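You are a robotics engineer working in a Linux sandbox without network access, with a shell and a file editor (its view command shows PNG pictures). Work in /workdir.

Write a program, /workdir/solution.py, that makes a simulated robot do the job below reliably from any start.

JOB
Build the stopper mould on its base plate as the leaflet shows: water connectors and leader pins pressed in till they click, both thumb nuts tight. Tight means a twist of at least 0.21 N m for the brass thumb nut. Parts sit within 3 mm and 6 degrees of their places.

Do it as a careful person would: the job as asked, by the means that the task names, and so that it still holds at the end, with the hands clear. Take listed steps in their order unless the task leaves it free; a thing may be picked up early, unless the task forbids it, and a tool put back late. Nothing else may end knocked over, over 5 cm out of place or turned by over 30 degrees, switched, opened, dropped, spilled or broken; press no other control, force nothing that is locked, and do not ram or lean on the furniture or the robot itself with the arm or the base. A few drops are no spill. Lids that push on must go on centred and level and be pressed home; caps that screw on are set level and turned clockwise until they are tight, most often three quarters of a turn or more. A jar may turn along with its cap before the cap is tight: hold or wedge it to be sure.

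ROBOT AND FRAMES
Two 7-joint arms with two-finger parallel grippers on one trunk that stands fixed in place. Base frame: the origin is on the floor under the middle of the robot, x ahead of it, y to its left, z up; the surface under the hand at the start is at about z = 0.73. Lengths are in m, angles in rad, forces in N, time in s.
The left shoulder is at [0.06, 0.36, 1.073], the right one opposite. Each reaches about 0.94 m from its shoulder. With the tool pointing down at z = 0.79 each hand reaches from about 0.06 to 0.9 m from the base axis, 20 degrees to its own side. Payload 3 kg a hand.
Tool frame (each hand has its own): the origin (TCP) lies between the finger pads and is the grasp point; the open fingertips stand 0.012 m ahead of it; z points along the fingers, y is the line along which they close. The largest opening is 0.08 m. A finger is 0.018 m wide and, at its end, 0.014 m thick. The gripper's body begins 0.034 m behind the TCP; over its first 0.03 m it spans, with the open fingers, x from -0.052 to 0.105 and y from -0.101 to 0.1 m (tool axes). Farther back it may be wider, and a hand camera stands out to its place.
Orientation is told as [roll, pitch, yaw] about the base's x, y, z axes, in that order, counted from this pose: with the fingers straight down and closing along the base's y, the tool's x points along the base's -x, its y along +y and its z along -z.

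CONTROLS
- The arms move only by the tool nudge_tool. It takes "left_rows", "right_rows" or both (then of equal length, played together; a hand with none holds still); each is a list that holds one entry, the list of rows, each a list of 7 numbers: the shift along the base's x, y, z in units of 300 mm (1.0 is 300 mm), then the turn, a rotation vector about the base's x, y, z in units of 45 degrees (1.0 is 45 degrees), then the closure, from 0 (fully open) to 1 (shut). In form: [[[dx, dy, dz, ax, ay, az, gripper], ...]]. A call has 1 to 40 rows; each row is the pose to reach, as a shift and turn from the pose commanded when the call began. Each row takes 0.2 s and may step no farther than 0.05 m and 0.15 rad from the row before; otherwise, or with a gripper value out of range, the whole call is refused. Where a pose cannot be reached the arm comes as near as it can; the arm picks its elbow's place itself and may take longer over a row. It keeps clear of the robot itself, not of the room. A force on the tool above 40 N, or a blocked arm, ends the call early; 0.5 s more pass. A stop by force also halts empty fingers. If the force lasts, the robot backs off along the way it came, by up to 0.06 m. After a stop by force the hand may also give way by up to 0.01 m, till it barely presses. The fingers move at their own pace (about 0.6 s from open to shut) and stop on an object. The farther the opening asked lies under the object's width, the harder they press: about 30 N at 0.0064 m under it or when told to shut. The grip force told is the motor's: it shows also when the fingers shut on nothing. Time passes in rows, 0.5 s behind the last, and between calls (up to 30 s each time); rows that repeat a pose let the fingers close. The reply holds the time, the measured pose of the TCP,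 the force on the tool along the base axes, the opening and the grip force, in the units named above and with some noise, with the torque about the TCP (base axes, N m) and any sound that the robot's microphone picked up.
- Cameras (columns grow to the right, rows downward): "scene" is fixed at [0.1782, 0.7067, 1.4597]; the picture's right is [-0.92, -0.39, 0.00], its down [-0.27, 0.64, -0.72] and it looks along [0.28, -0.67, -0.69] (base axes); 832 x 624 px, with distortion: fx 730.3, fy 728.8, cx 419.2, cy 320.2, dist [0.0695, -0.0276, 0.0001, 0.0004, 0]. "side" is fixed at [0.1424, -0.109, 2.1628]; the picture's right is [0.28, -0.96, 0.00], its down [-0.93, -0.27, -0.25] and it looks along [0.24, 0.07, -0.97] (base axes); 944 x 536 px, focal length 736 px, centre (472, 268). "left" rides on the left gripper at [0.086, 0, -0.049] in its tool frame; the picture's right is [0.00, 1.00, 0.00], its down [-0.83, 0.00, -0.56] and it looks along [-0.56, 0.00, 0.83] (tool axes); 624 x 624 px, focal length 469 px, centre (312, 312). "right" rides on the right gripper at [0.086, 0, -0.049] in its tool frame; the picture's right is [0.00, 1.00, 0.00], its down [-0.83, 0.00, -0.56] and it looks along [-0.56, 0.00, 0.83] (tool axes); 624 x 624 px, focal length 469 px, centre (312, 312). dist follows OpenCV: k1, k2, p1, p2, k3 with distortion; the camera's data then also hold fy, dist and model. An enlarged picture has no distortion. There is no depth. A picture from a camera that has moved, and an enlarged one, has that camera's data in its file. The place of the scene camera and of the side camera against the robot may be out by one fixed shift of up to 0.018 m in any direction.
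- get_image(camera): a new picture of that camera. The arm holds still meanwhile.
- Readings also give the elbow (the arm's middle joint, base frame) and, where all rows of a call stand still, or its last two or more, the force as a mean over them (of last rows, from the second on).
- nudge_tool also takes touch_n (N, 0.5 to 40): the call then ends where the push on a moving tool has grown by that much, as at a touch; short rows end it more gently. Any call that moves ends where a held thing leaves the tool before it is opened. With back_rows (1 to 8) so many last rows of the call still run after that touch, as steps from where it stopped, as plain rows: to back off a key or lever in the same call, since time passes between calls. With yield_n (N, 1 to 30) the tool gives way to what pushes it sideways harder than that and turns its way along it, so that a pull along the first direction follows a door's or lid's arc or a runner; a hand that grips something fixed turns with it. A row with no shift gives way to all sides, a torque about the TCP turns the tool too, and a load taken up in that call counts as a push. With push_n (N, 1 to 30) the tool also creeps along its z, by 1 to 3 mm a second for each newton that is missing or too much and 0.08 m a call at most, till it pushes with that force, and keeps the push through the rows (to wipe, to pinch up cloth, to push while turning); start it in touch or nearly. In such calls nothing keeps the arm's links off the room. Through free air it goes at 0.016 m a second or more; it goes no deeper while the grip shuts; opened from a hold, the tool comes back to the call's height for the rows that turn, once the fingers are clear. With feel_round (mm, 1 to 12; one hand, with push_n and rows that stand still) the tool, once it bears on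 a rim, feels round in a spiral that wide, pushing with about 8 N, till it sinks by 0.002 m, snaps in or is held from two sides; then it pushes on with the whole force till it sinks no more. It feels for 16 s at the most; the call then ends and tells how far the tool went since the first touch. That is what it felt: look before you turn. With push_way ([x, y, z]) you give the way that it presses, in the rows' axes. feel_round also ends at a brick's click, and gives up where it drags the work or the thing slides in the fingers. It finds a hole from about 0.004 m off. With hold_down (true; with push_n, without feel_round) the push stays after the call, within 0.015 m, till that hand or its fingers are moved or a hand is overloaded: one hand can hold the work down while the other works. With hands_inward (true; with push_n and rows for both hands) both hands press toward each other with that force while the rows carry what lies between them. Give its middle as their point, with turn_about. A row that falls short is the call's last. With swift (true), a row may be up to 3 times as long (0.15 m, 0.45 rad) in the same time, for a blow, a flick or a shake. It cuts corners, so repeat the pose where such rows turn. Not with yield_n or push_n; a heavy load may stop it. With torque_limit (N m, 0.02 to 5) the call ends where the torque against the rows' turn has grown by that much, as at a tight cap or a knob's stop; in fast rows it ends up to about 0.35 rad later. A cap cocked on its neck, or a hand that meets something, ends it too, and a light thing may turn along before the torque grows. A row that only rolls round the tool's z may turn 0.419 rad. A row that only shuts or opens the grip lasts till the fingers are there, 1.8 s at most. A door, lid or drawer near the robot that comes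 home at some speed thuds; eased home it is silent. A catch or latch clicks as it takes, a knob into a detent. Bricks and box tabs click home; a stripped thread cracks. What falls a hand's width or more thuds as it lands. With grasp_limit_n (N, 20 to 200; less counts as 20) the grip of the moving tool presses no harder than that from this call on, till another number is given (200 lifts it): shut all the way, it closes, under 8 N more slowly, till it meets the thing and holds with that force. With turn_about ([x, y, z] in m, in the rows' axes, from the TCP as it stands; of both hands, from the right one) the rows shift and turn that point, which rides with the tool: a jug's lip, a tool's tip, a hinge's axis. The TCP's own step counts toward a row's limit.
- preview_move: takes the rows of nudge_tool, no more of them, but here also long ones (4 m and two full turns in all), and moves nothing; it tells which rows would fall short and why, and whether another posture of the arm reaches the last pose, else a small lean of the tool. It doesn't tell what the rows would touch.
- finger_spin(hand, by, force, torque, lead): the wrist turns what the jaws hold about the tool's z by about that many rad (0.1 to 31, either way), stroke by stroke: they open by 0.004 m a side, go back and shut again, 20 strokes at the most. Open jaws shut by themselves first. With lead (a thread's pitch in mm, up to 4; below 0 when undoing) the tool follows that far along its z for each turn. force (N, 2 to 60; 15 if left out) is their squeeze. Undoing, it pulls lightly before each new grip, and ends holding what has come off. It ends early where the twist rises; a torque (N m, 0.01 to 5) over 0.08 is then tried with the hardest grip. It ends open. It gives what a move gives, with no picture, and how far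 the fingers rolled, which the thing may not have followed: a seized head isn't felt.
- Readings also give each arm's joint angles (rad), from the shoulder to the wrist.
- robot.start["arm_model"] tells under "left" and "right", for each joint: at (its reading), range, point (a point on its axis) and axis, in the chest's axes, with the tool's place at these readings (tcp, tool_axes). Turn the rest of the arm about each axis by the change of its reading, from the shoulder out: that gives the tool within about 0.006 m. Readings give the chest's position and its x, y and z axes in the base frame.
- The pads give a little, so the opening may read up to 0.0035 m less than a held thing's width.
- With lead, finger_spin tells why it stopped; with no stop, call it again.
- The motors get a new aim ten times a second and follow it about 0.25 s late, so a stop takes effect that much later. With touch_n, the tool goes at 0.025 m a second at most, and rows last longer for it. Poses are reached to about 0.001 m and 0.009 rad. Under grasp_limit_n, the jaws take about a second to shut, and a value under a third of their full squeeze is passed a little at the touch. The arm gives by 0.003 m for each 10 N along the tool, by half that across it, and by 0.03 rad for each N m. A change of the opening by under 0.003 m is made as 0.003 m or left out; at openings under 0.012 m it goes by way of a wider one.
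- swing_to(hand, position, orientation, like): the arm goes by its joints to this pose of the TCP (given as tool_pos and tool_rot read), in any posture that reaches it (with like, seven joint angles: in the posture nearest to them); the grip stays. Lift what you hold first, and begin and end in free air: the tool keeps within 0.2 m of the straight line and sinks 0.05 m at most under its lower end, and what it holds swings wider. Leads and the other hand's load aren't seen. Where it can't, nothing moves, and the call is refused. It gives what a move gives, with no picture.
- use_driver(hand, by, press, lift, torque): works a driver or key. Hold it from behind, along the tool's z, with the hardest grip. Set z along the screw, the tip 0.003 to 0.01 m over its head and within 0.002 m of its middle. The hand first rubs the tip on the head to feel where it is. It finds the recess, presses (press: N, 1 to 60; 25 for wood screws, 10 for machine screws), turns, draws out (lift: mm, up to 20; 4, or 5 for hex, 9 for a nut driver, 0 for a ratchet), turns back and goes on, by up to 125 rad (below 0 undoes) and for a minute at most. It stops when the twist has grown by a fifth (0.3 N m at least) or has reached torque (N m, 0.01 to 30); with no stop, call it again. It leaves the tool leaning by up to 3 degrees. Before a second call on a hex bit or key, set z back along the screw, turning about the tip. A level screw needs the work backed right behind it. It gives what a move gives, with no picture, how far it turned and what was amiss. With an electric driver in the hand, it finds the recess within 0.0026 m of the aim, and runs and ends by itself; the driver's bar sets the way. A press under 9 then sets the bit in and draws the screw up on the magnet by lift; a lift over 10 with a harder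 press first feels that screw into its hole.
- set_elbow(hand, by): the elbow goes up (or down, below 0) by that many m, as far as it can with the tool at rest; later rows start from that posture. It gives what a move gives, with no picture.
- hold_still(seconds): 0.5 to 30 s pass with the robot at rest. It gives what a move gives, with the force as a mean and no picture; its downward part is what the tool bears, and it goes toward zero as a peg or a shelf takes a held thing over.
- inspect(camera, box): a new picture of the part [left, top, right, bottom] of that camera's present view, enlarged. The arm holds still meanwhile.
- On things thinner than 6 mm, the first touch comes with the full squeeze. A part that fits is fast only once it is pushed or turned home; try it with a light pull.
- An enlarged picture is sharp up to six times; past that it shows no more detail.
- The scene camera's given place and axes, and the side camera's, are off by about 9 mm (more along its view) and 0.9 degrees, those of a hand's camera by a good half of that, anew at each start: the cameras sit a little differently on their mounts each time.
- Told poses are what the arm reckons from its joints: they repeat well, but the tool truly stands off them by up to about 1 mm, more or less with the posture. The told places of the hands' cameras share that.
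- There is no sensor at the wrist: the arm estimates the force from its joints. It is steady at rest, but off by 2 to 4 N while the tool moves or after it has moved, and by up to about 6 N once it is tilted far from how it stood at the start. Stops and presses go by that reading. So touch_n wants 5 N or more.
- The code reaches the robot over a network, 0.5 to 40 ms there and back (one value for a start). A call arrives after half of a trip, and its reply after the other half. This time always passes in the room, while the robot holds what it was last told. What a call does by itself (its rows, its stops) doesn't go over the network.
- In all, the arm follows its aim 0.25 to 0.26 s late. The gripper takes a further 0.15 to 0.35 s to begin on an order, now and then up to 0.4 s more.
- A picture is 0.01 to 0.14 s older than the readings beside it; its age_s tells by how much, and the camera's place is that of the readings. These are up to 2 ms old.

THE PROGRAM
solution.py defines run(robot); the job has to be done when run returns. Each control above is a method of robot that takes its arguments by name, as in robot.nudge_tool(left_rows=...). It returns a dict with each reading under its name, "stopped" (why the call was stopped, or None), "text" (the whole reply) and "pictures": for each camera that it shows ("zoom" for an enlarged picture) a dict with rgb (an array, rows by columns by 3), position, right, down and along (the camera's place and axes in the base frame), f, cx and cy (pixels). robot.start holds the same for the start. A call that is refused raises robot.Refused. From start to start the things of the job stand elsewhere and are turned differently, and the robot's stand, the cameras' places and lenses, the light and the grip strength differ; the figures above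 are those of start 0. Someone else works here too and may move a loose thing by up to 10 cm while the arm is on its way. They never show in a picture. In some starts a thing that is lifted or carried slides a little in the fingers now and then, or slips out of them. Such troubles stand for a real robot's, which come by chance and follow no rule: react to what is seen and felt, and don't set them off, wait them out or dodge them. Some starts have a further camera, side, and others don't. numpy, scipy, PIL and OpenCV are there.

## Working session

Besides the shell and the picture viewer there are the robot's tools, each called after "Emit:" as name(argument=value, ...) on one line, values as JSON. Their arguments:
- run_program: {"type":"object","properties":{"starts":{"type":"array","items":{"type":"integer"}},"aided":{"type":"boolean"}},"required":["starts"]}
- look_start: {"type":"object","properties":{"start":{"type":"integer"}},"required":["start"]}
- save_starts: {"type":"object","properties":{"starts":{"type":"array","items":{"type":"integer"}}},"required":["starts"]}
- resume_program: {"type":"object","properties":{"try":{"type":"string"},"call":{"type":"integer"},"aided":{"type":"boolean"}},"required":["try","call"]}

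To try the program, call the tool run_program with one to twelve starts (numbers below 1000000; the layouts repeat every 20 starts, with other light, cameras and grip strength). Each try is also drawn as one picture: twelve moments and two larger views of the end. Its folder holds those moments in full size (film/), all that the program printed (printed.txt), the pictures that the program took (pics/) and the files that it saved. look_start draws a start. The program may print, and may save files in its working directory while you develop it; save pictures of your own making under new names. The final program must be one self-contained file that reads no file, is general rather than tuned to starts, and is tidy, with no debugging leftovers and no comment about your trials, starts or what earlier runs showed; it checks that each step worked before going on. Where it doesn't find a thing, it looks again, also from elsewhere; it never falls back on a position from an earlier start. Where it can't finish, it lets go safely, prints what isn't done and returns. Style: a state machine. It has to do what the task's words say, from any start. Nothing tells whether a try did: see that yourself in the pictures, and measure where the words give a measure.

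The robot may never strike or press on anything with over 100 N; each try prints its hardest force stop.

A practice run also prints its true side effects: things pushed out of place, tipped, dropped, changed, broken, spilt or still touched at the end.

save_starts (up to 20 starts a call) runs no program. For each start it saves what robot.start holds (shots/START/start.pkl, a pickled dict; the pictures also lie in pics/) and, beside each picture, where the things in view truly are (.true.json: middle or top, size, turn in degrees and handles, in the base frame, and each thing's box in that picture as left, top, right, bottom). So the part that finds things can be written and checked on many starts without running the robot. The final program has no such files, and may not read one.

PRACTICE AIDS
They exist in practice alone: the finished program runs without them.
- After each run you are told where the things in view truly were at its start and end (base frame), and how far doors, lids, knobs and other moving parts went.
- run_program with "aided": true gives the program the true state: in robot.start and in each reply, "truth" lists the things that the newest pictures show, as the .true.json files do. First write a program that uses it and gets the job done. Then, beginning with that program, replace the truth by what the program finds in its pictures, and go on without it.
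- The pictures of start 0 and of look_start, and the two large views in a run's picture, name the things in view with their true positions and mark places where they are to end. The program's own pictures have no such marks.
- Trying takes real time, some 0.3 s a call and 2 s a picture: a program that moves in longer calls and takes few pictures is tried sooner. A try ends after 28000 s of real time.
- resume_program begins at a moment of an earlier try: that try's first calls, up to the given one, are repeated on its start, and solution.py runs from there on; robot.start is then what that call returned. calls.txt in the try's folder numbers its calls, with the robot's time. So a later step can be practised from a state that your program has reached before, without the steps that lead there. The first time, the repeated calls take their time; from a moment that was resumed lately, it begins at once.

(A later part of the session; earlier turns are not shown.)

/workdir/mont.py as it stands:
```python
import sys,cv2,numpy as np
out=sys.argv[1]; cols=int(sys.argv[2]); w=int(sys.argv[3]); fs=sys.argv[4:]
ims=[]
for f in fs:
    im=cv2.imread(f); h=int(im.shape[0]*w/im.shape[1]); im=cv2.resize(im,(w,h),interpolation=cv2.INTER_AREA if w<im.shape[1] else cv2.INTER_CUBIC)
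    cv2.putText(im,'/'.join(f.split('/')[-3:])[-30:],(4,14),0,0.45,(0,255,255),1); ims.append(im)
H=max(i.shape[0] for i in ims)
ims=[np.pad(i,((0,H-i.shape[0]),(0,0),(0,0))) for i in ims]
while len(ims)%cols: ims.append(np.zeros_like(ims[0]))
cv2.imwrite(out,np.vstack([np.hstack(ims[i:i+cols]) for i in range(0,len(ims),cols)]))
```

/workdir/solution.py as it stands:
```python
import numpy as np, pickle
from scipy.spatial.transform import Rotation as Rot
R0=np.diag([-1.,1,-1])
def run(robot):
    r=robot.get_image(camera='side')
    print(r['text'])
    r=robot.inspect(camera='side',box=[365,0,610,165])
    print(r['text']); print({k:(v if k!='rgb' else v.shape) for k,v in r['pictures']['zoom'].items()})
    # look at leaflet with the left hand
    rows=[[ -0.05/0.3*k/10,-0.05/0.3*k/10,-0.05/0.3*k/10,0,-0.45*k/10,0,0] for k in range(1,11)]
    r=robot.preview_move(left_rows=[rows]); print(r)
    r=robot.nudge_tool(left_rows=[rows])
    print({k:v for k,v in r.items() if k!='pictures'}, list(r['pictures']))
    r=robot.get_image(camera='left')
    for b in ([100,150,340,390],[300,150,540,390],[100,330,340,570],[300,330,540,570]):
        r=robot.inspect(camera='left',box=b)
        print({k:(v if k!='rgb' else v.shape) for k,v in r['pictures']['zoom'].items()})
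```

View /workdir/v/m1.png

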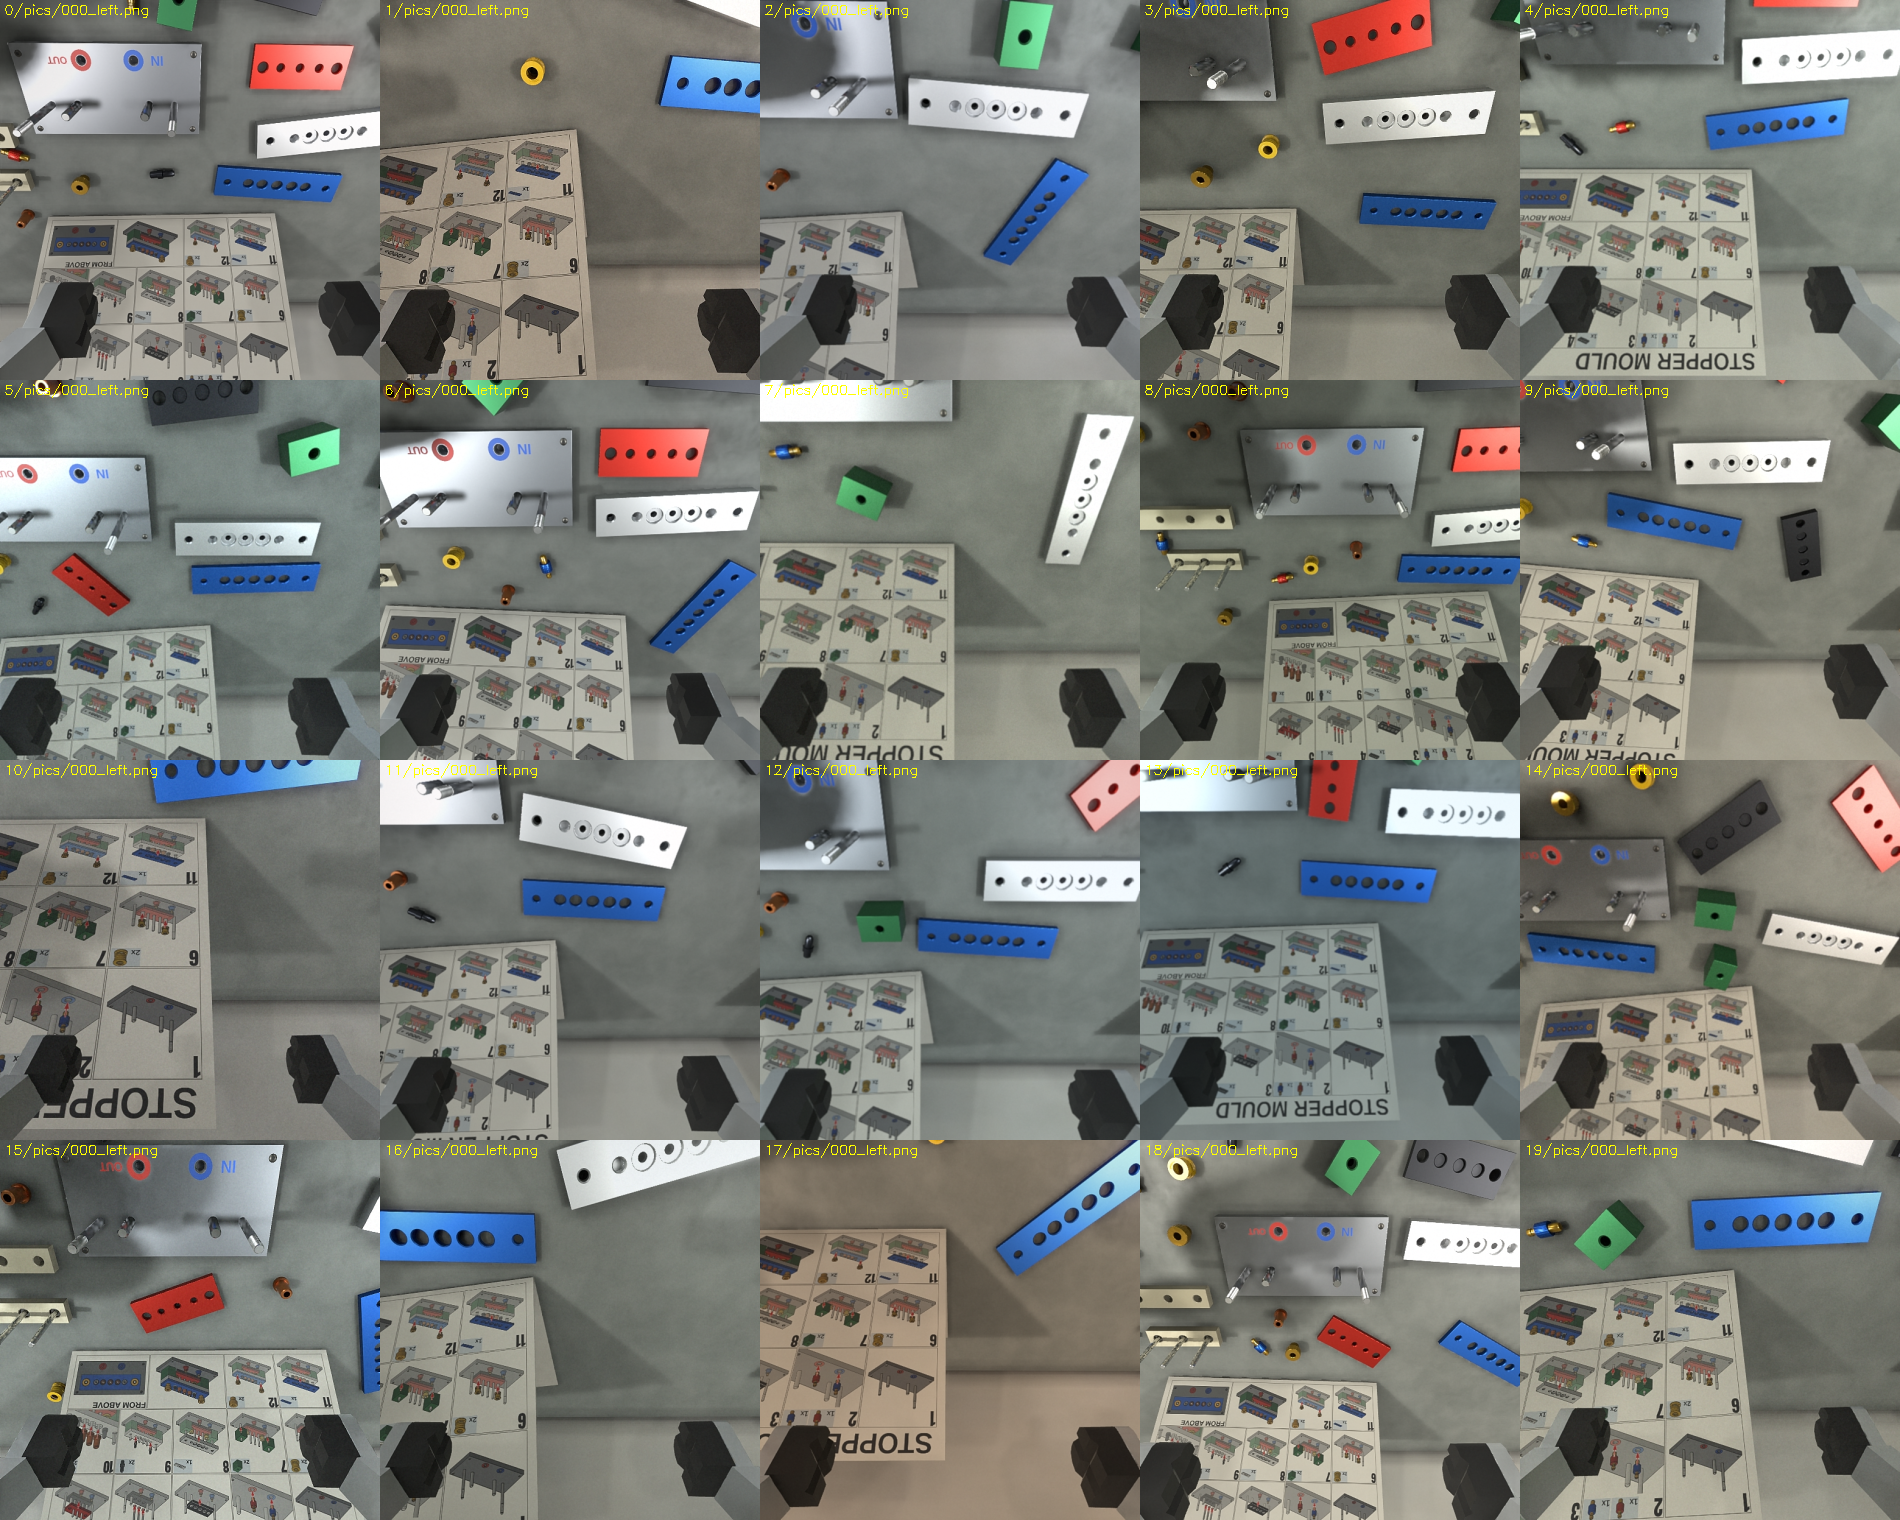

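View /workdir/v/m2.png

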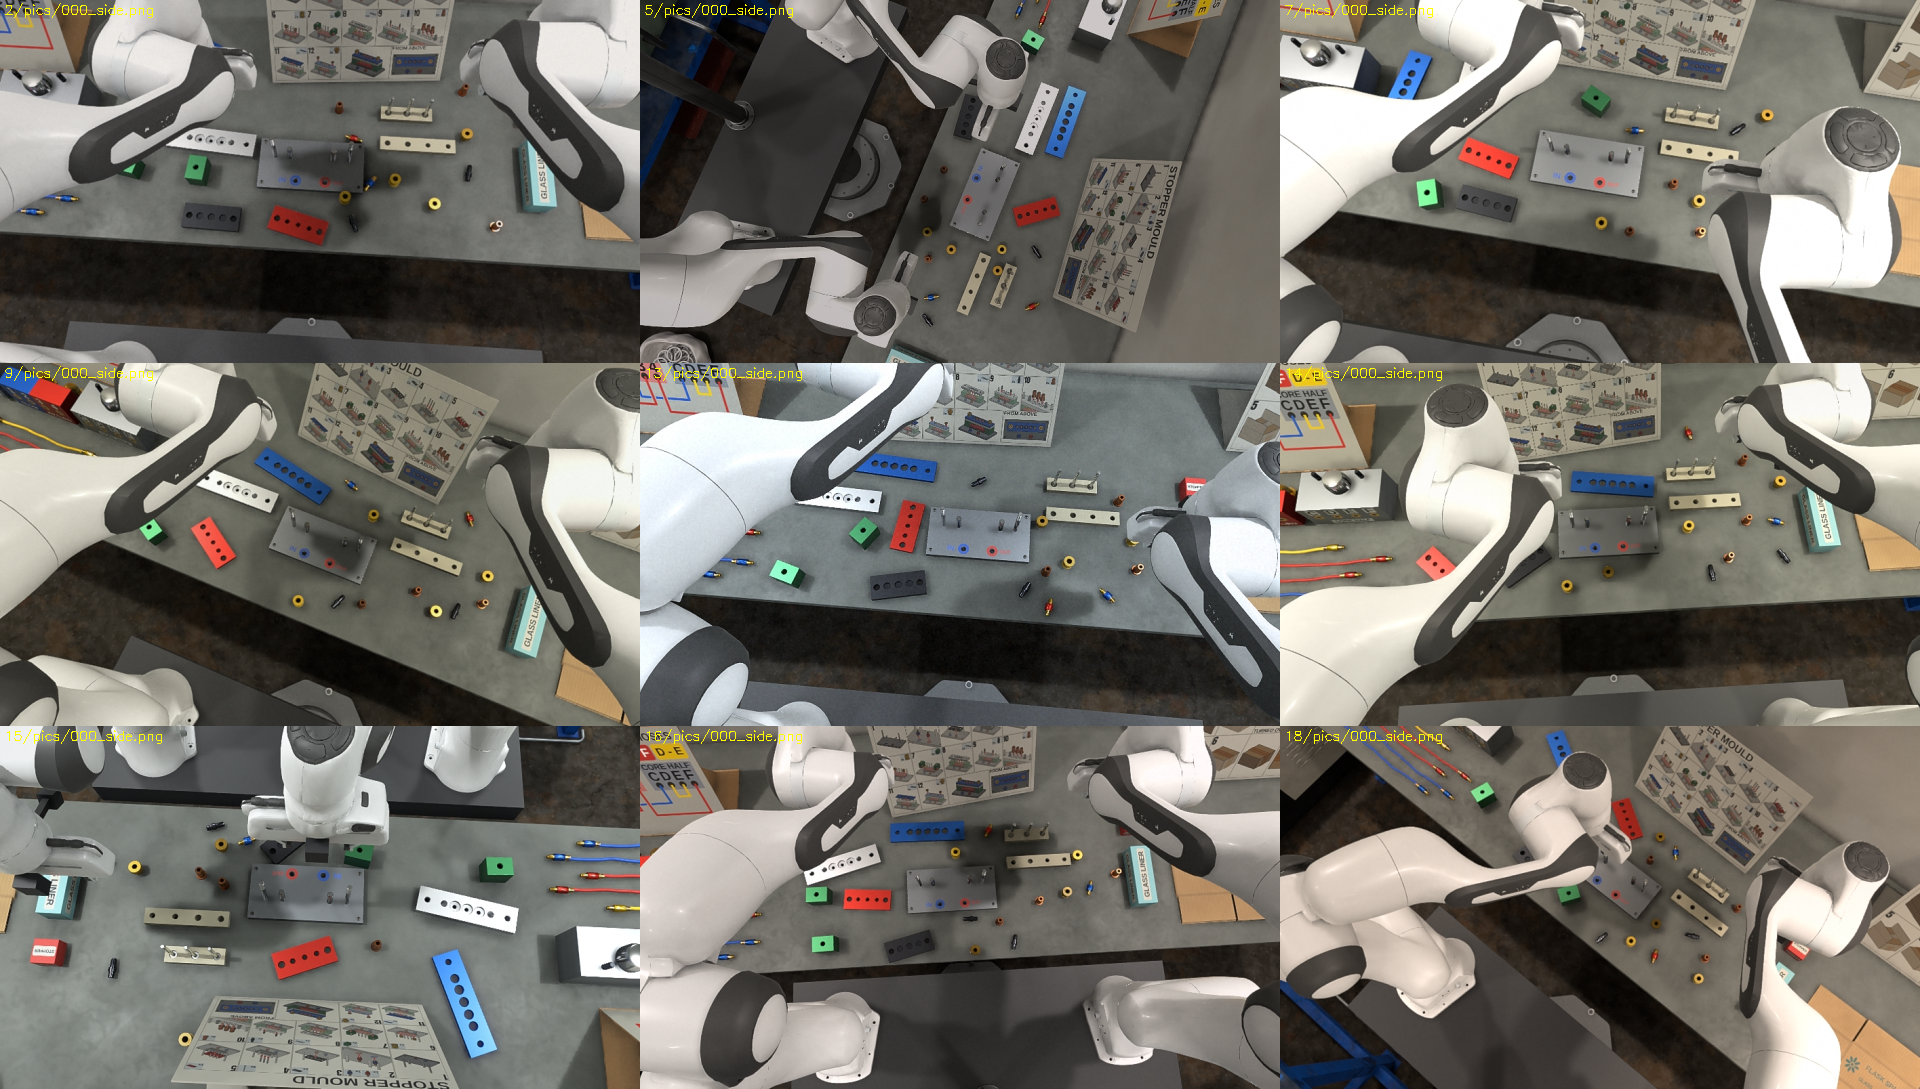

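```bash
cd /workdir; python3 -c "
import pickle,numpy as np
from scipy.spatial.transform import Rotation as Rot
R0=np.diag([-1.,1,-1])
A=[];B=[]
for s in range(20):
    d=pickle.load(open(f'shots/{s}/start.pkl','rb'))
    for h in ('left','right'):
        R=Rot.from_euler('xyz',d[h+'_tool_rot']).as_matrix()@R0;p=np.array(d[h+'_tool_pos']);c=d['pictures'][h]
        A.append(R.T@(c['position']-p));B.append(R.T@np.c_[c['right'],c['down'],c['along']])
np.set_printoptions(precision=5,suppress=True)
print(np.mean(A,0),np.std(A,0));print(np.mean(B,0),np.std(B,0))
"; pip list 2>/dev/null; which gcc g++ cc; free -g
cat > xlib.py <<'E'
import numpy as np, pickle
from scipy.spatial.transform import Rotation as Rot
R0=np.diag([-1.,1,-1])
ang=np.arctan2(0.5638,0.8259)
CAM_R=np.array([[0,-np.cos(ang),-np.sin(ang)],[1,0,0],[0,-np.sin(ang),np.cos(ang)]]); CAM_P=np.array([0.0858,0,-0.0488])
def rv(v): return Rot.from_rotvec(v).as_matrix()
def lg(R): return Rot.from_matrix(R).as_rotvec()
def toolR(yaw=0,tilt=0,roll=0):
    """degrees; tilt>0 raises the camera"""
    return rv([0,0,np.radians(yaw)])@rv([0,np.radians(tilt),0])@rv([np.radians(roll),0,0])@R0
class X:
    def __init__(s,robot):
        s.r=robot; s.last=robot.start; s.log=[]; s.cmd={}; s.g={}
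        for h in ('left','right'):
            s.cmd[h]=s.pose(h); s.g[h]=0.0
    def pose(s,h): return Rot.from_euler('xyz',s.last[h+'_tool_rot']).as_matrix()@R0, np.array(s.last[h+'_tool_pos'])
    def note(s,r):
        if 'left_tool_pos' in r: s.last=r
        return r
    def rows(s,h,R,p,g=None,step=0.04,hold=0,n=None):
        Rc,pc=s.cmd[h]; w=lg(R@Rc.T); d=np.array(p)-pc
        if n is None: n=int(max(1,np.ceil(np.linalg.norm(d)/step),np.ceil(np.linalg.norm(w)/0.14)))
        if g is not None: s.g[h]=g
        rows=[[*(d*k/n/0.3),*(w*k/n/(np.pi/4)),s.g[h]] for k in range(1,n+1)]
        return [[float(x) for x in r] for r in rows+[rows[-1]]*hold]
    def go(s,h,R,p,g=None,step=0.04,hold=0,**kw):
        rows=s.rows(h,R,p,g,step,hold)
        r=s.note(s.r.nudge_tool(**{h+'_rows':[rows]},**kw))
        s.cmd[h]=(R,np.array(p,float))
        Rm,pm=s.pose(h); e=pm-p; w=lg(Rm@R.T)
        if r['stopped'] or np.linalg.norm(e)>0.004 or np.linalg.norm(w)>0.03:
            s.cmd[h]=(Rm,pm)
        extra={k:v for k,v in r.items() if not k.startswith(('left_','right_','chest','text','pictures','truth','time_s','stopped','left joints','right joints'))}
        print(f"{r['time_s']:.1f} {h} p={np.round(pm,4)} e={np.round(e*1e3,1)} w={np.round(w*1e3,0)} F={r[h+'_force']} T={r[h+'_torque']} gw={r[h+'_grip_width']} gf={r[h+'_gripper_force']}",r['stopped'] or '',extra or '')
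        return r
    def view_pose(s,target,dist,yaw=0,tilt=0,roll=0):
        R=toolR(yaw,tilt,roll); al=R@CAM_R[:,2]
        return R,np.array(target)-al*dist-R@CAM_P
    def shot(s,h,tag='',box=None):
        r=s.r.get_image(camera=h) if box is None else s.r.inspect(camera=h,box=[int(b) for b in box])
        pic=r['pictures'][h if box is None else 'zoom']
        s.log.append(dict(pic,hand=h,tag=tag,zoom=box is not None,read={k:v for k,v in s.last.items() if k not in('pictures','text','truth')}))
        return pic
    def zoom_at(s,h,P,half,tag=''):
        R,p=s.pose(h); c=(R@CAM_R).T@(np.array(P)-p-R@CAM_P); u=312+469.1*c[:2]/c[2]; k=469.1*half/c[2]
        k=min(max(k,52),311); u=np.clip(u,k,624-k)
        return s.shot(h,tag,[u[0]-k,u[1]-k,u[0]+k,u[1]+k])
    def save(s,name='log.pkl'): pickle.dump(s.log,open(name,'wb'))
E
cat > ex1.py <<'E'
def run(robot):
    x=X(robot)
    B=np.array([0.56,0.0,0.742])
    x.go('right',toolR(),[0.45,-0.5,1.08])
    for h,sg in (('left',1),('right',-1)):
        for d,yaw,tilt,roll in [(0.35,0,0,0),(0.35,0,30,0),(0.25,0,30,0),(0.3,-45*sg,15,0),(0.3,-90*sg,0,0),(0.3,-90*sg,30,0),(0.28,-135*sg,10,0),(0.3,-60*sg,10,15),(0.3,0,10,-15),(0.3,45*sg,10,0),(0.3,80*sg,0,0),(0.25,0,0,0),(0.3,0,-15,0)]:
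            R,p=x.view_pose(B,d,yaw,tilt,roll)
            x.go(h,R,p); x.shot(h,'cal')
        x.go(h,toolR(),[0.45,0.5*sg,1.08])
    x.save()
E
cat xlib.py ex1.py > solution.py
```

```text
[ 0.08598  0.00005 -0.04831] [0.00033 0.00031 0.00034]
[[-0.00017 -0.82676 -0.56256]
 [ 1.      -0.00018 -0.00002]
 [-0.0001  -0.56256  0.82677]] [[0.00116 0.00049 0.00071]
 [0.      0.0011  0.00105]
 [0.00097 0.00072 0.00048]]
               total        used        free      shared  buff/cache   available
Mem:               3           0           3           0           0           3
Swap:              0           0           0
which: no gcc in (/usr/local/sbin:/usr/local/bin:/usr/sbin:/usr/bin:/sbin:/bin)
which: no g++ in (/usr/local/sbin:/usr/local/bin:/usr/sbin:/usr/bin:/sbin:/bin)
which: no cc in (/usr/local/sbin:/usr/local/bin:/usr/sbin:/usr/bin:/sbin:/bin)
```

Emit:
run_program(starts=[0])

```text
start 0: the program ran to its end; ended at 59 s after 55 calls; force stops 0; side effects: none; picture: runs/003_start0/film.png
truly, at the start (base frame, m): black ejector plate middle [0.41, 0.214, 0.737], turned -101.0 degrees; red retainer plate middle [0.511, 0.266, 0.735], turned -90.0 degrees; silver core plate middle [0.603, 0.326, 0.739], turned 97.0 degrees; blue clamp plate middle [0.7, 0.269, 0.735], turned -94.0 degrees; ejector pin middle [0.69, -0.167, 0.779], turned -90.0 degrees; copper core middle [0.482, -0.194, 0.747], turned -138.0 degrees; ejector pin middle [0.69, -0.212, 0.779], turned -90.0 degrees; copper core middle [0.769, -0.179, 0.747], turned -7.0 degrees; ejector pin middle [0.69, -0.257, 0.779], turned -90.0 degrees; copper core middle [0.542, -0.253, 0.747], turned 136.0 degrees; yellow return spring middle [0.417, -0.396, 0.742],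 turned 70.0 degrees; green riser block middle [0.468, 0.401, 0.755], turned 135.0 degrees; yellow return spring middle [0.392, -0.17, 0.742], turned 40.0 degrees; green riser block middle [0.434, 0.104, 0.755], turned 79.0 degrees; black leader pin middle [0.678, 0.073, 0.738], turned 95.0 degrees; brass thumb nut middle [0.642, -0.406, 0.744], turned -106.0 degrees
truly, at the end (base frame, m): black ejector plate middle [0.41, 0.214, 0.737], turned -101.0 degrees; red retainer plate middle [0.511, 0.266, 0.735], turned -90.0 degrees; silver core plate middle [0.603, 0.326, 0.739], turned 97.0 degrees; blue clamp plate middle [0.7, 0.269, 0.735], turned -94.0 degrees; ejector pin middle [0.69, -0.167, 0.779], turned -90.0 degrees; copper core middle [0.482, -0.194, 0.747], turned -138.0 degrees; ejector pin middle [0.69, -0.212, 0.779], turned -90.0 degrees; copper core middle [0.769, -0.179, 0.747], turned -7.0 degrees; ejector pin middle [0.69, -0.257, 0.779], turned -90.0 degrees; copper core middle [0.542, -0.253, 0.747], turned 136.0 degrees; yellow return spring middle [0.417, -0.396, 0.742], turned 70.0 degrees; green riser block middle [0.468, 0.401, 0.755], turned 135.0 degrees; yellow return spring middle [0.392, -0.17, 0.742], turned 40.0 degrees; green riser block middle [0.434, 0.104, 0.755], turned 79.0 degrees; black leader pin middle [0.678, 0.073, 0.738], turned 95.0 degrees; brass thumb nut middle [0.642, -0.406, 0.744], turned -106.0 degrees
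.] F=[-0.1, 0.5, -1.3] T=[-0.01, 0.11, -0.13] gw=0.0799 gf=0.1  
21.8 left p=[ 0.5458 -0.081   0.9409] e=[ 0.3  1.1 -0.1] w=[ 2. -0.  2.] F=[-0.2, -1.1, -1.0] T=[0.15, 0.02, -0.07] gw=0.0799 gf=0.1  
24.7 left p=[0.5054 0.001  0.8999] e=[0.6 1.  0.2] w=[-4.  2. -2.] F=[-0.5, 0.0, -1.1] T=[-0.07, -0.12, 0.01] gw=0.0799 gf=0.0  
25.8 left p=[4.280e-01 8.000e-04 9.126e-01] e=[-0.   0.8 -0. ] w=[-4. -0. -5.] F=[-0.2, -0.1, -1.3] T=[0.12, -0.02, -0.19] gw=0.0799 gf=0.0  
29.9 left p=[0.4501 0.4994 1.0798] e=[ 0.1 -0.6 -0.2] w=[ 4. -2.  2.] F=[0.0, 0.3, -1.2] T=[0.01, 0.14, -0.07] gw=0.0799 gf=0.0  
33.8 right p=[ 0.449  -0.001   0.9829] e=[ 0.5 -1.   0.6] w=[0. 0. 0.] F=[-0.7, -0.3, 0.3] T=[0.06, -0.2, -0.03] gw=0.0799 gf=0.0  
35.2 right p=[ 5.8320e-01 -6.0000e-04  1.0073e+00] e=[-0.3 -0.6  1.5] w=[3. 1. 0.] F=[-2.6, 0.1, 0.2] T=[0.16, -0.46, 0.05] gw=0.0799 gf=0.1  
36.4 right p=[ 5.915e-01 -5.000e-04  9.065e-01] e=[ 0.4 -0.5  0.4] w=[ 3.  3. -2.] F=[-1.2, -0.9, -0.1] T=[0.04, -0.09, -0.09] gw=0.0799 gf=0.2  
38.1 right p=[ 0.54   -0.0225  0.9556] e=[ 0.5 -2.  -0.2] w=[-2.  2.  1.] F=[-3.2, -0.6, 1.1] T=[0.06, -0.5, 0.02] gw=0.0799 gf=0.0  
40.6 right p=[ 0.5597 -0.0828  0.9407] e=[-0.3  0.5 -0.3] w=[-2. -2.  0.] F=[0.8, 2.2, -0.4] T=[-0.28, -0.27, 0.18] gw=0.0799 gf=0.0  
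42.0 right p=[0.5609 0.0264 0.957 ] e=[ 0.9 -0.9  1. ] w=[ 5. -3. -4.] F=[-1.0, -1.3, 0.3] T=[0.26, -0.19, -0.04] gw=0.0799 gf=0.1  
43.9 right p=[ 0.5877 -0.0277  0.935 ] e=[-0.1  0.1  0.8] w=[ 5. -2. -1.] F=[0.3, 1.2, -0.3] T=[-0.05, 0.04, 0.06] gw=0.0799 gf=0.0  
46.5 right p=[ 0.5802 -0.0672  0.9464] e=[-0.   0.7  0.7] w=[-1.  1. -4.] F=[-2.1, -0.6, 0.6] T=[0.14, -0.28, 0.0] gw=0.0799 gf=0.1  
48.7 right p=[0.511  0.0514 0.9457] e=[-0.3 -0.1 -0. ] w=[-0. -1. -2.] F=[-1.0, -0.3, -0.6] T=[0.04, -0.34, 0.13] gw=0.0799 gf=0.2  
50.6 right p=[0.5269 0.0334 0.9524] e=[ 0.5 -0.2 -0. ] w=[ 2. -0. -4.] F=[-2.3, 0.4, -1.5] T=[0.01, -0.41, 0.03] gw=0.0799 gf=0.0  
52.2 right p=[0.5462 0.0817 0.9409] e=[ 0.7 -0.4 -0.1] w=[-0.  2. -9.] F=[-0.2, 0.6, -0.3] T=[0.12, -0.06, 0.01] gw=0.0799 gf=0.1  
54.8 right p=[5.050e-01 6.000e-04 9.005e-01] e=[0.2 0.6 0.8] w=[ 3. -5.  5.] F=[-1.6, 0.8, -0.8] T=[-0.02, -0.16, 0.21] gw=0.0799 gf=0.0  
55.8 right p=[4.280e-01 4.000e-04 9.126e-01] e=[-0.   0.4 -0. ] w=[ 7. -2.  2.] F=[-0.3, 1.2, -0.3] T=[-0.15, -0.3, 0.14] gw=0.0799 gf=0.0  
59.1 right p=[ 0.4498 -0.4996  1.0804] e=[-0.2  0.4  0.4] w=[5. 0. 4.] F=[0.2, 2.2, 0.4] T=[-0.34, -0.07, 0.01] gw=0.0799 gf=0.1
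```

```bash
cd /workdir; ls runs/*; 
```

```text
runs/002_start0:
calls.txt
film
film.png
pics
printed.txt
solution.py

runs/003_start0:
calls.txt
film
film.png
log.pkl
pics
printed.txt
solution.py
```

```bash
cd /workdir; cat > an1.py <<'E'
import pickle,numpy as np,cv2
from xlib import *
np.set_printoptions(precision=5,suppress=True,linewidth=150)
L=pickle.load(open('runs/003_start0/log.pkl','rb'))
for h in ('left','right'):
    A=[];B=[]
    for c in L:
        if c['hand']!=h: continue
        d=c['read'];R=Rot.from_euler('xyz',d[h+'_tool_rot']).as_matrix()@R0;p=np.array(d[h+'_tool_pos'])
        A.append(R.T@(c['position']-p));B.append(lg(CAM_R.T@R.T@np.c_[c['right'],c['down'],c['along']]))
    print(np.mean(A,0),np.std(A,0),np.mean(B,0),np.std(B,0))
print({k:v for k,v in L[3]['read'].items()})
E
python3 an1.py; python3 mont.py v/m1.png 4 470 $(ls runs/003_start0/pics/*_left.png | sed -n 2,13p)
```

```text
[ 0.08604 -0.0002  -0.04822] [0.00034 0.00028 0.00012] [ 0.00077 -0.00022  0.00156] [0.00104 0.00109 0.00097]
[ 0.0857  -0.00021 -0.0486 ] [0.00041 0.00027 0.00018] [ 0.00126 -0.0008   0.00125] [0.00099 0.0009  0.00084]
{'stopped': None, 'time_s': 7.3, 'left_tool_pos': [0.539, 0.0213, 0.9556], 'left_tool_rot': [-0.003, 0.264, -0.787], 'left_force': [0.4, 0.5, -1.5], 'left_torque': [0.15, 0.14, -0.11], 'left_grip_width': 0.0799, 'left_gripper_force': 0.1, 'left_joint angles': [0.389, 0.396, 0.265, 1.806, -0.143, 1.216, -0.07], 'left_elbow': [0.233, 0.266, 1.3341], 'right_tool_pos': [0.4502, -0.4996, 1.0801], 'right_tool_rot': [0.0, 0.0, 0.0], 'right_force': [0.7, 0.0, -1.3], 'right_torque': [0.1, 0.0, -0.06], 'right_grip_width': 0.0799, 'right_gripper_force': 0.0, 'right_joint angles': [-0.215, -0.415, -0.119, 2.475, -0.054, 1.08, -0.298], 'right_elbow': [0.0061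, -0.358, 1.395], "left joints allow a turn about the tool's z of": [4.014, -2.269], 'chest position': [0.0, -0.0002, 1.0729], 'chest axes': [[1.0, 0.0, 0.0001], [0.0, 1.0, 0.0], [-0.0001, 0.0, 1.0]]}
```

View /workdir/v/m1.png

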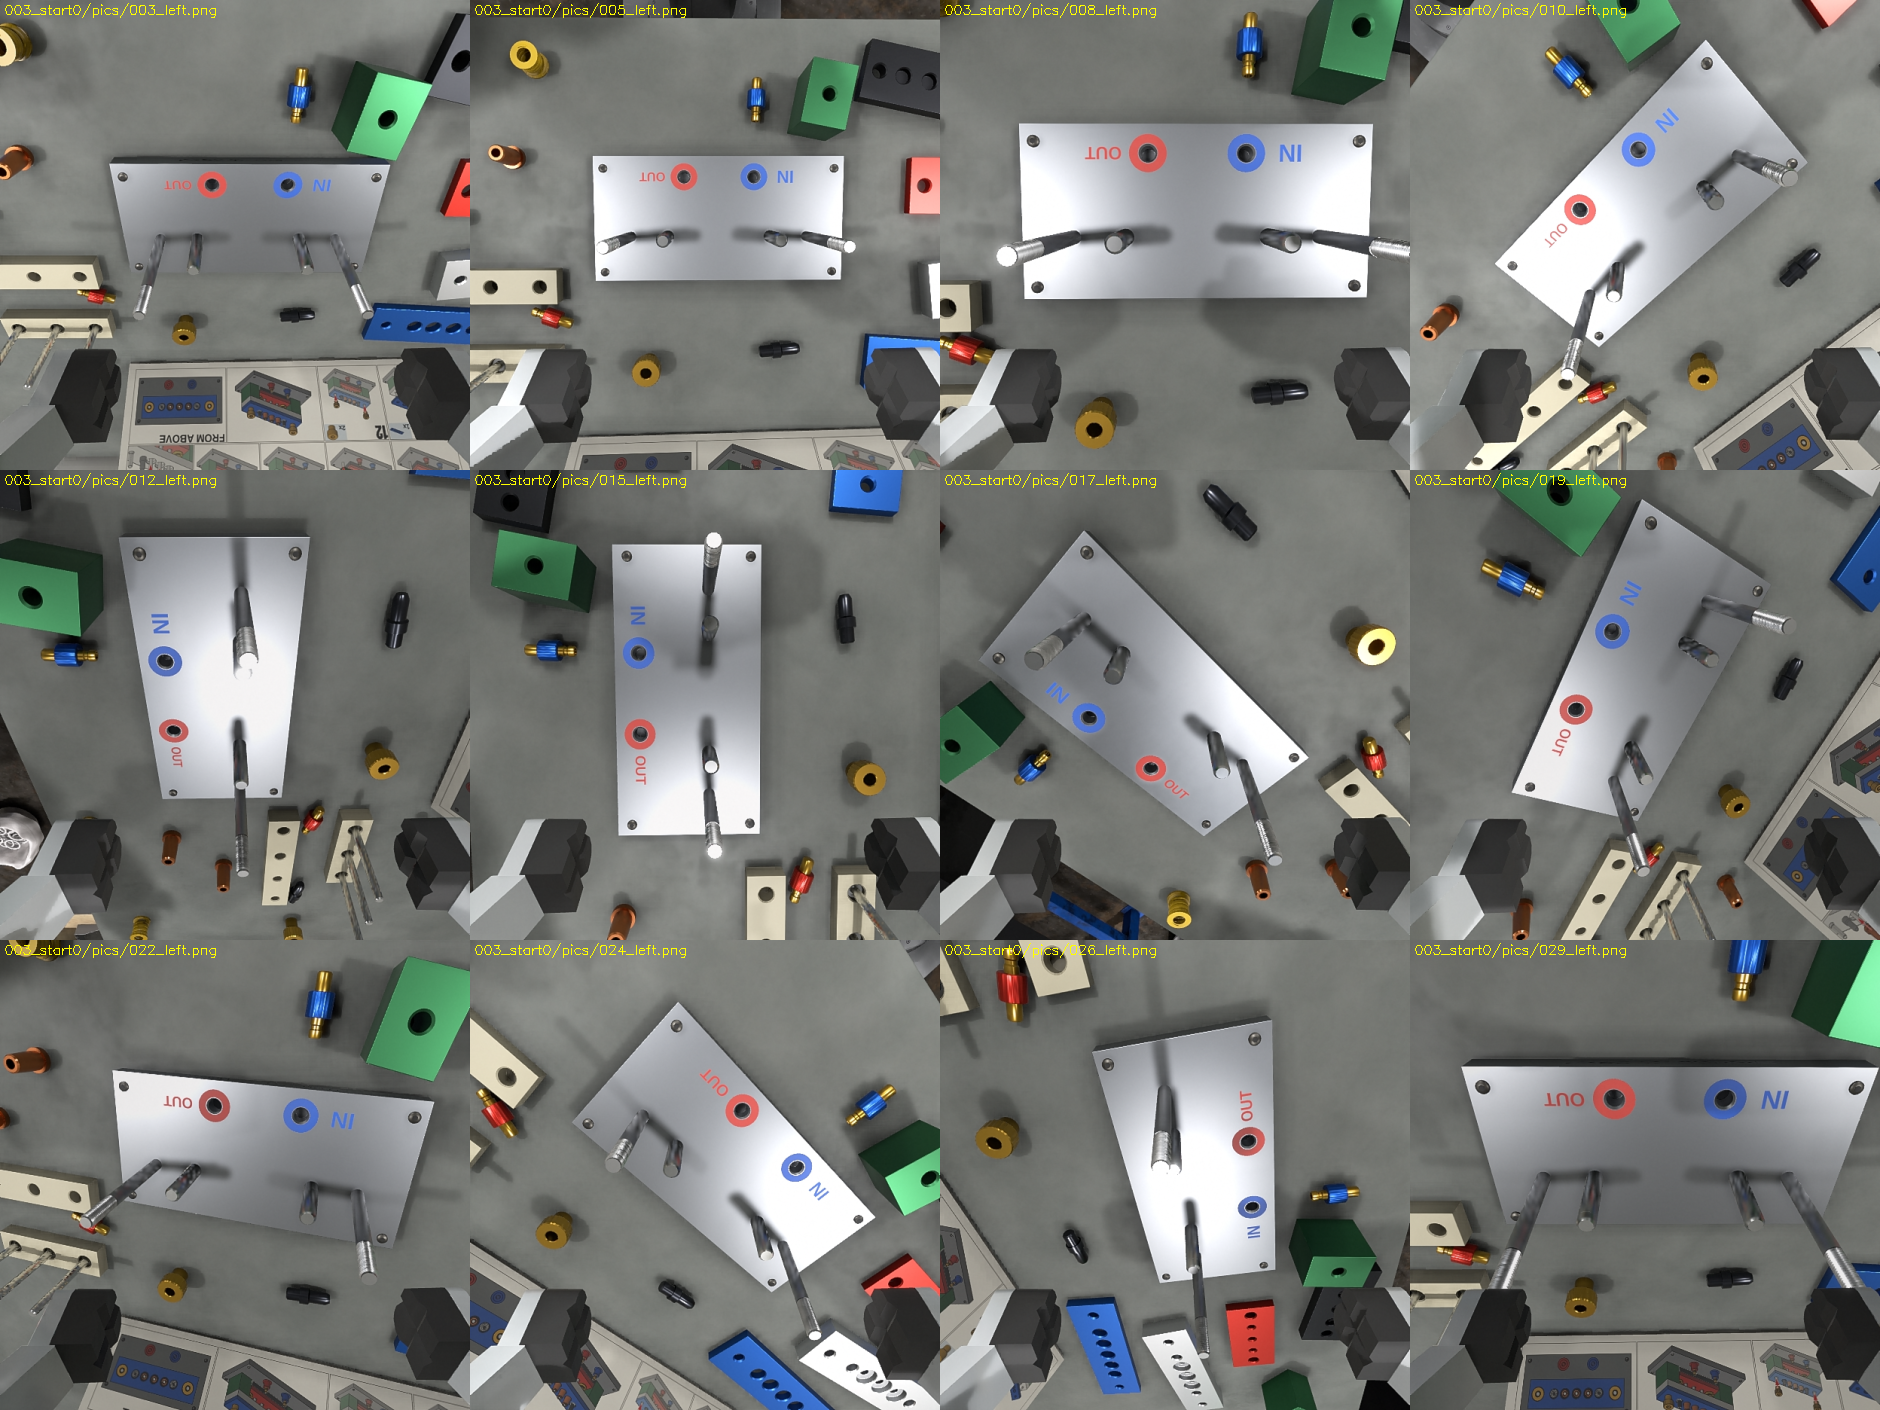

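```bash
cd /workdir; sed -i 's/^ang=.*/ang=np.arctan2(0.5630,0.8265)/; s/CAM_P=np.array(\[0.0858,0,-0.0488\])/CAM_P=np.array([0.0859,0,-0.0485])/' xlib.py
cat > vlib.py <<'E'
import numpy as np,cv2,pickle
from scipy.optimize import least_squares
from xlib import *
np.set_printoptions(precision=5,suppress=True,linewidth=170)
class V:
    def __init__(s,c):
        s.rgb=c['rgb']; s.f=c['f']; s.c=np.array([c['cx'],c['cy']]); s.hand=c.get('hand'); s.tag=c.get('tag'); s.read=c.get('read')
        s.R0=Rot.from_matrix(np.c_[c['right'],c['down'],c['along']]).as_matrix(); s.p0=np.array(c['position']); s.set(np.zeros(6))
        s.img=s.rgb.astype(np.float32)
    def set(s,e): s.p=s.p0+s.R0@e[:3]; s.R=s.R0@rv(e[3:6])
    def proj(s,P):
        q=(np.asarray(P)-s.p)@s.R; return s.c-0.5+s.f*q[...,:2]/q[...,2:]
    def ray(s,uv):
        uv=(np.asarray(uv,float)-s.c+0.5)/s.f; return np.concatenate([uv,np.ones_like(uv[...,:1])],-1)@s.R.T
    def onz(s,uv,z):
        d=s.ray(uv); return s.p+d*((z-s.p[2])/d[...,2:])
def edges(v,P,T,rng,img=None,sign=0):
    img=v.img if img is None else img
    uv=v.proj(P); t=v.proj(P+T*1e-4)-uv; t/=np.linalg.norm(t,axis=1,keepdims=True); n=np.c_[t[:,1],-t[:,0]]
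    s=np.arange(-rng-1,rng+1.01,0.5); acc=0
    for k in (-1,0,1):
        q=(uv[:,None]+n[:,None]*s[None,:,None]+k*t[:,None]).astype(np.float32)
        acc=acc+cv2.remap(img,q[...,0],q[...,1],cv2.INTER_CUBIC,borderMode=cv2.BORDER_REPLICATE)/3
    g=acc[:,2:]-acc[:,:-2]; g=np.linalg.norm(g,axis=2) if g.ndim==3 else (np.abs(g) if sign==0 else g*sign); s=s[1:-1]
    i=np.clip(np.argmax(g,1),1,len(s)-2); r=np.arange(len(i)); a,b,c=g[r,i-1],g[r,i],g[r,i+1]
    d=s[i]+0.5*np.clip(0.5*(a-c)/np.minimum(a-2*b+c,-1e-6),-1,1)
    ok=(uv>3).all(1)&(uv<np.array(v.rgb.shape[1::-1])-4).all(1)&(b>6)
    return uv+n*d[:,None],n,ok
def circ(c,r,n=48):
    a=np.arange(n)*2*np.pi/n; u=np.c_[np.cos(a),np.sin(a),0*a]
    return np.array(c)+r*u,np.c_[-np.sin(a),np.cos(a),0*a]
def seg(a,b,n):
    a=np.array(a,float);b=np.array(b,float);t=(np.arange(n)+.5)/n
    return a+(b-a)*t[:,None],np.tile((b-a)/np.linalg.norm(b-a),(n,1))
def cat(l): return np.vstack([a for a,b in l]),np.vstack([b for a,b in l])
E
cat > cal1.py <<'E'
from vlib import *
import sys
L=[V(c) for c in pickle.load(open(sys.argv[1],'rb')) if c['tag']=='cal']
# ring centres
obs=[]
for v in L:
    im=v.img; o=[]
    for ch in (im[...,2]-(im[...,0]+im[...,1])/2, im[...,0]-(im[...,2]+im[...,1])/2):
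        m=(ch>35).astype(np.uint8); cs,hi=cv2.findContours(m,cv2.RETR_CCOMP,cv2.CHAIN_APPROX_NONE); best=None
        for c,h in zip(cs,hi[0]):
            if h[3]<0 and h[2]>=0 and len(c)>40:
                P=v.onz(c[:,0],0.742); r=np.linalg.norm(P-P.mean(0),axis=1)
                if 0.009<r.mean()<0.017 and r.std()<0.001: best=v.proj(P.mean(0)); rr=r.mean()
        o.append(best)
    obs.append(o)
print(rr,sum(a is not None for o in obs for a in o))
def setc(x):
    for v in L: v.set(x[:6] if v.hand=='left' else x[6:12])
def res(x):
    setc(x); r=[]
    for v,o in zip(L,obs):
        for k in (0,1):
            if o[k] is not None: r+=list(v.proj(x[12+3*k:15+3*k])-o[k])
    return np.array(r)
x=least_squares(res,np.r_[np.zeros(12),0.52,0.035,0.742,0.52,-0.035,0.742],loss='soft_l1').x
print(x, np.std(res(x)))
c=(x[12:15]+x[15:18])/2
# full model: base frame u along +y, w toward the back
def model(g):
    cx,cy,cz,yaw,sp,rr,hl,f,b=g; Rz=rv([0,0,yaw])
    P,T=cat([circ([0,sp,0],rr),circ([0,-sp,0],rr),seg([f,-hl,0],[f,hl,0],40),seg([b,-hl,0],[b,hl,0],40),seg([f,hl,0],[b,hl,0],25),seg([f,-hl,0],[b,-hl,0],25)])
    return P@Rz.T+[cx,cy,cz],T@Rz.T
g=np.r_[c,0,0.034,0.0125,0.12,-0.02,0.1]
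x=np.r_[x[:12],g]
for rng in (10,5,3,2,2):
    setc(x); P,T=model(x[12:]); E=[edges(v,P,T,rng) for v in L]
    def res(x):
        setc(x); P,T=model(x[12:])
        return np.concatenate([(((v.proj(P)-q)*n).sum(1))[ok] for v,(q,n,ok) in zip(L,E)])
    x=least_squares(res,x,loss='cauchy',f_scale=0.7,x_scale='jac').x
    r=res(x); print(rng,np.median(np.abs(r)),x[12:])
print(x[:6],x[6:12]); np.save('cal.npy',x)
P,T=model(x[12:])
for v,(q,n,ok) in zip(L,E):
    def r2(d): return ((v.proj((P-x[12:15])@rv([0,0,d[3]]).T+x[12:15]+d[:3])-q)*n).sum(1)[ok]
    s=least_squares(r2,np.zeros(4),loss='cauchy',f_scale=0.5,x_scale='jac'); print(v.hand,np.round(s.x*1e3,2),np.round(np.median(np.abs(s.fun)),2))
E
python3 cal1.py runs/003_start0/log.pkl
```

```text
0.013444158693216567 52
[-0.00731  0.0011  -0.00419  0.00108  0.01083  0.01004 -0.00059  0.00001 -0.01032 -0.00081  0.00582 -0.00396  0.5018   0.04528  0.74634  0.50126 -0.02359  0.74604] 47.93734469892114
10 0.563436126573788 [ 0.50197  0.01073  0.74577 -0.00833  0.03409  0.00635  0.12223 -0.02008  0.10219]
5 0.517405606123341 [ 0.50199  0.01069  0.74567 -0.00862  0.03413  0.00623  0.12221 -0.02007  0.10215]
3 0.5191579259856511 [ 0.50201  0.01066  0.74566 -0.00847  0.03414  0.00622  0.12226 -0.02009  0.10218]
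2 0.49816365768279314 [ 0.502    0.01069  0.7457  -0.0086   0.03415  0.00624  0.12226 -0.0201   0.10217]
2 0.496606536993979 [ 0.50199  0.01068  0.74571 -0.00847  0.03416  0.00624  0.12226 -0.02011  0.10217]
[-0.00714  0.00087 -0.00293  0.00037  0.01064  0.00887] [-0.00065 -0.00165 -0.00539 -0.00437  0.00618 -0.00491]
left [ 0.04  0.31 -0.91 -0.4 ] 0.15
left [-0.12  0.3  -0.29 -0.58] 0.09
left [-0.05 -0.07 -0.03 -1.34] 0.23
left [ 0.1  -0.38  0.15  0.12] 0.12
left [-0.41 -0.3   0.18  0.79] 0.17
left [-0.62 -0.3  -0.55  1.67] 0.16
left [-0.33  0.11  0.07  0.74] 0.08
left [ 0.17  0.05 -0.49  0.52] 0.15
left [-0.36 -0.27 -0.25 -1.13] 0.14
left [-0.51  0.49 -0.01 -1.22] 0.15
left [-0.88  0.72 -0.35 -1.15] 0.25
left [ 0.18  0.37 -0.69 -0.58] 0.2
left [ 0.63  0.95 -0.1  -3.26] 0.53
right [ 0.34 -0.34  0.02  0.38] 0.19
right [0.58 0.44 0.02 1.11] 0.15
right [0.06 0.38 0.56 1.03] 0.14
right [-0.05 -0.1   0.98  0.43] 0.14
right [ 0.4  -1.02  0.28  1.05] 0.24
right [ 0.2  -0.41  0.07  1.04] 0.11
right [ 0.99 -0.92  0.24  0.63] 0.15
right [ 0.26 -0.82  0.56 -3.02] 0.18
right [-0.1   0.09  0.1   2.59] 0.16
right [0.23 0.28 0.66 1.4 ] 0.1
right [0.63 0.94 0.18 2.64] 0.21
right [ 0.08 -0.11  0.11 -0.41] 0.18
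right [ 0.11 -0.17 -0.04 -0.93] 0.31
```

```bash
cd /workdir; cat > t.py <<'E'
from vlib import *
x=np.load('cal.npy'); L=[V(c) for c in pickle.load(open('runs/003_start0/log.pkl','rb'))]
v=L[1]; v.set(x[:6]); k=624/470
for n,uv,z in [('blue',(757-470,98),.739),('red',(551-470,318),.739),('nut',(645-470,372),.758)]: print(n,v.onz(np.array(uv)*k,z))
v=L[4]; v.set(x[:6]); print(v.onz(np.array([297,889-470])*k,.738))
E
python3 t.py
cat > ex2.py <<'E'
def run(robot):
    x=X(robot)
    x.go('right',toolR(),[0.45,-0.5,1.08])
    def both(h,name,P,half,yaw=0,d=0.27,tilts=(34,-22)):
        for t in tilts:
            R,p=x.view_pose(P,d,yaw,t); p[2]=max(p[2],0.89); x.go(h,R,p); x.zoom_at(h,P,half,name)
    h='left'
    for d,yaw,tilt in [(0.3,0,20),(0.3,-90,10),(0.3,60,10),(0.3,-135,10)]:
        x.go(h,*x.view_pose([0.54,0.01,0.746],d,yaw,tilt)); x.shot(h,'cal')
    both(h,'black',[0.41,0.214,0.744],0.075)
    both(h,'red',[0.511,0.266,0.74],0.075)
    both(h,'silver',[0.603,0.326,0.748],0.115)
    x.zoom_at(h,[0.603,0.326,0.748],0.06,'silver')
    both(h,'blue',[0.7,0.269,0.74],0.115)
    both(h,'riser',[0.468,0.401,0.76],0.05)
    both(h,'leader',[0.678,0.073,0.738],0.035,tilts=(34,))
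    both(h,'conn',[0.428,0.045,0.739],0.035,tilts=(34,))
    both(h,'rodL',[0.57,0.08,0.81],0.075,tilts=(34,-30))
    x.zoom_at(h,[0.57,0.096,0.85],0.03,'rodtop')
    both(h,'port',[0.502,0.045,0.746],0.03,tilts=(34,0))
    x.go(h,toolR(),[0.45,0.5,1.08])
    h='right'
    both(h,'core',[0.482,-0.194,0.747],0.035)
    both(h,'spring',[0.392,-0.17,0.742],0.035)
    both(h,'nut',[0.642,-0.406,0.744],0.035)
    both(h,'pins',[0.69,-0.212,0.77],0.08)
    x.zoom_at(h,[0.69,-0.212,0.745],0.03,'pinfoot')
    x.zoom_at(h,[0.69,-0.212,0.815],0.03,'pintop')
    both(h,'rack',[0.61,-0.215,0.745],0.1)
    # the right hand seen by the left camera
    P=np.array([0.52,-0.12,1.0])
    x.go('right',toolR(),P)
    R,p=x.view_pose(P+[0,0,0.05],0.42,-90,-56); x.go('left',toolR(-90),[0.5,0.35,1.05]); x.go('left',R,p); 
    for yaw,g in ((0,0),(90,0),(90,0.8),(-90,0.8)):
        x.go('right',toolR(yaw),P,g=g,hold=3); x.shot('left','hand'); x.log[-1]['other']=x.pose('right'); x.zoom_at('left',P+[0,0,0.03],0.11,'hand'); x.log[-1]['other']=x.pose('right')
    x.save()
E
cat xlib.py ex2.py > solution.py
```

```text
blue [0.42548 0.04973 0.739  ]
red [ 0.64243 -0.16047  0.739  ]
nut [ 0.69169 -0.06303  0.758  ]
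[ 0.63829 -0.30629  0.738  ]
```

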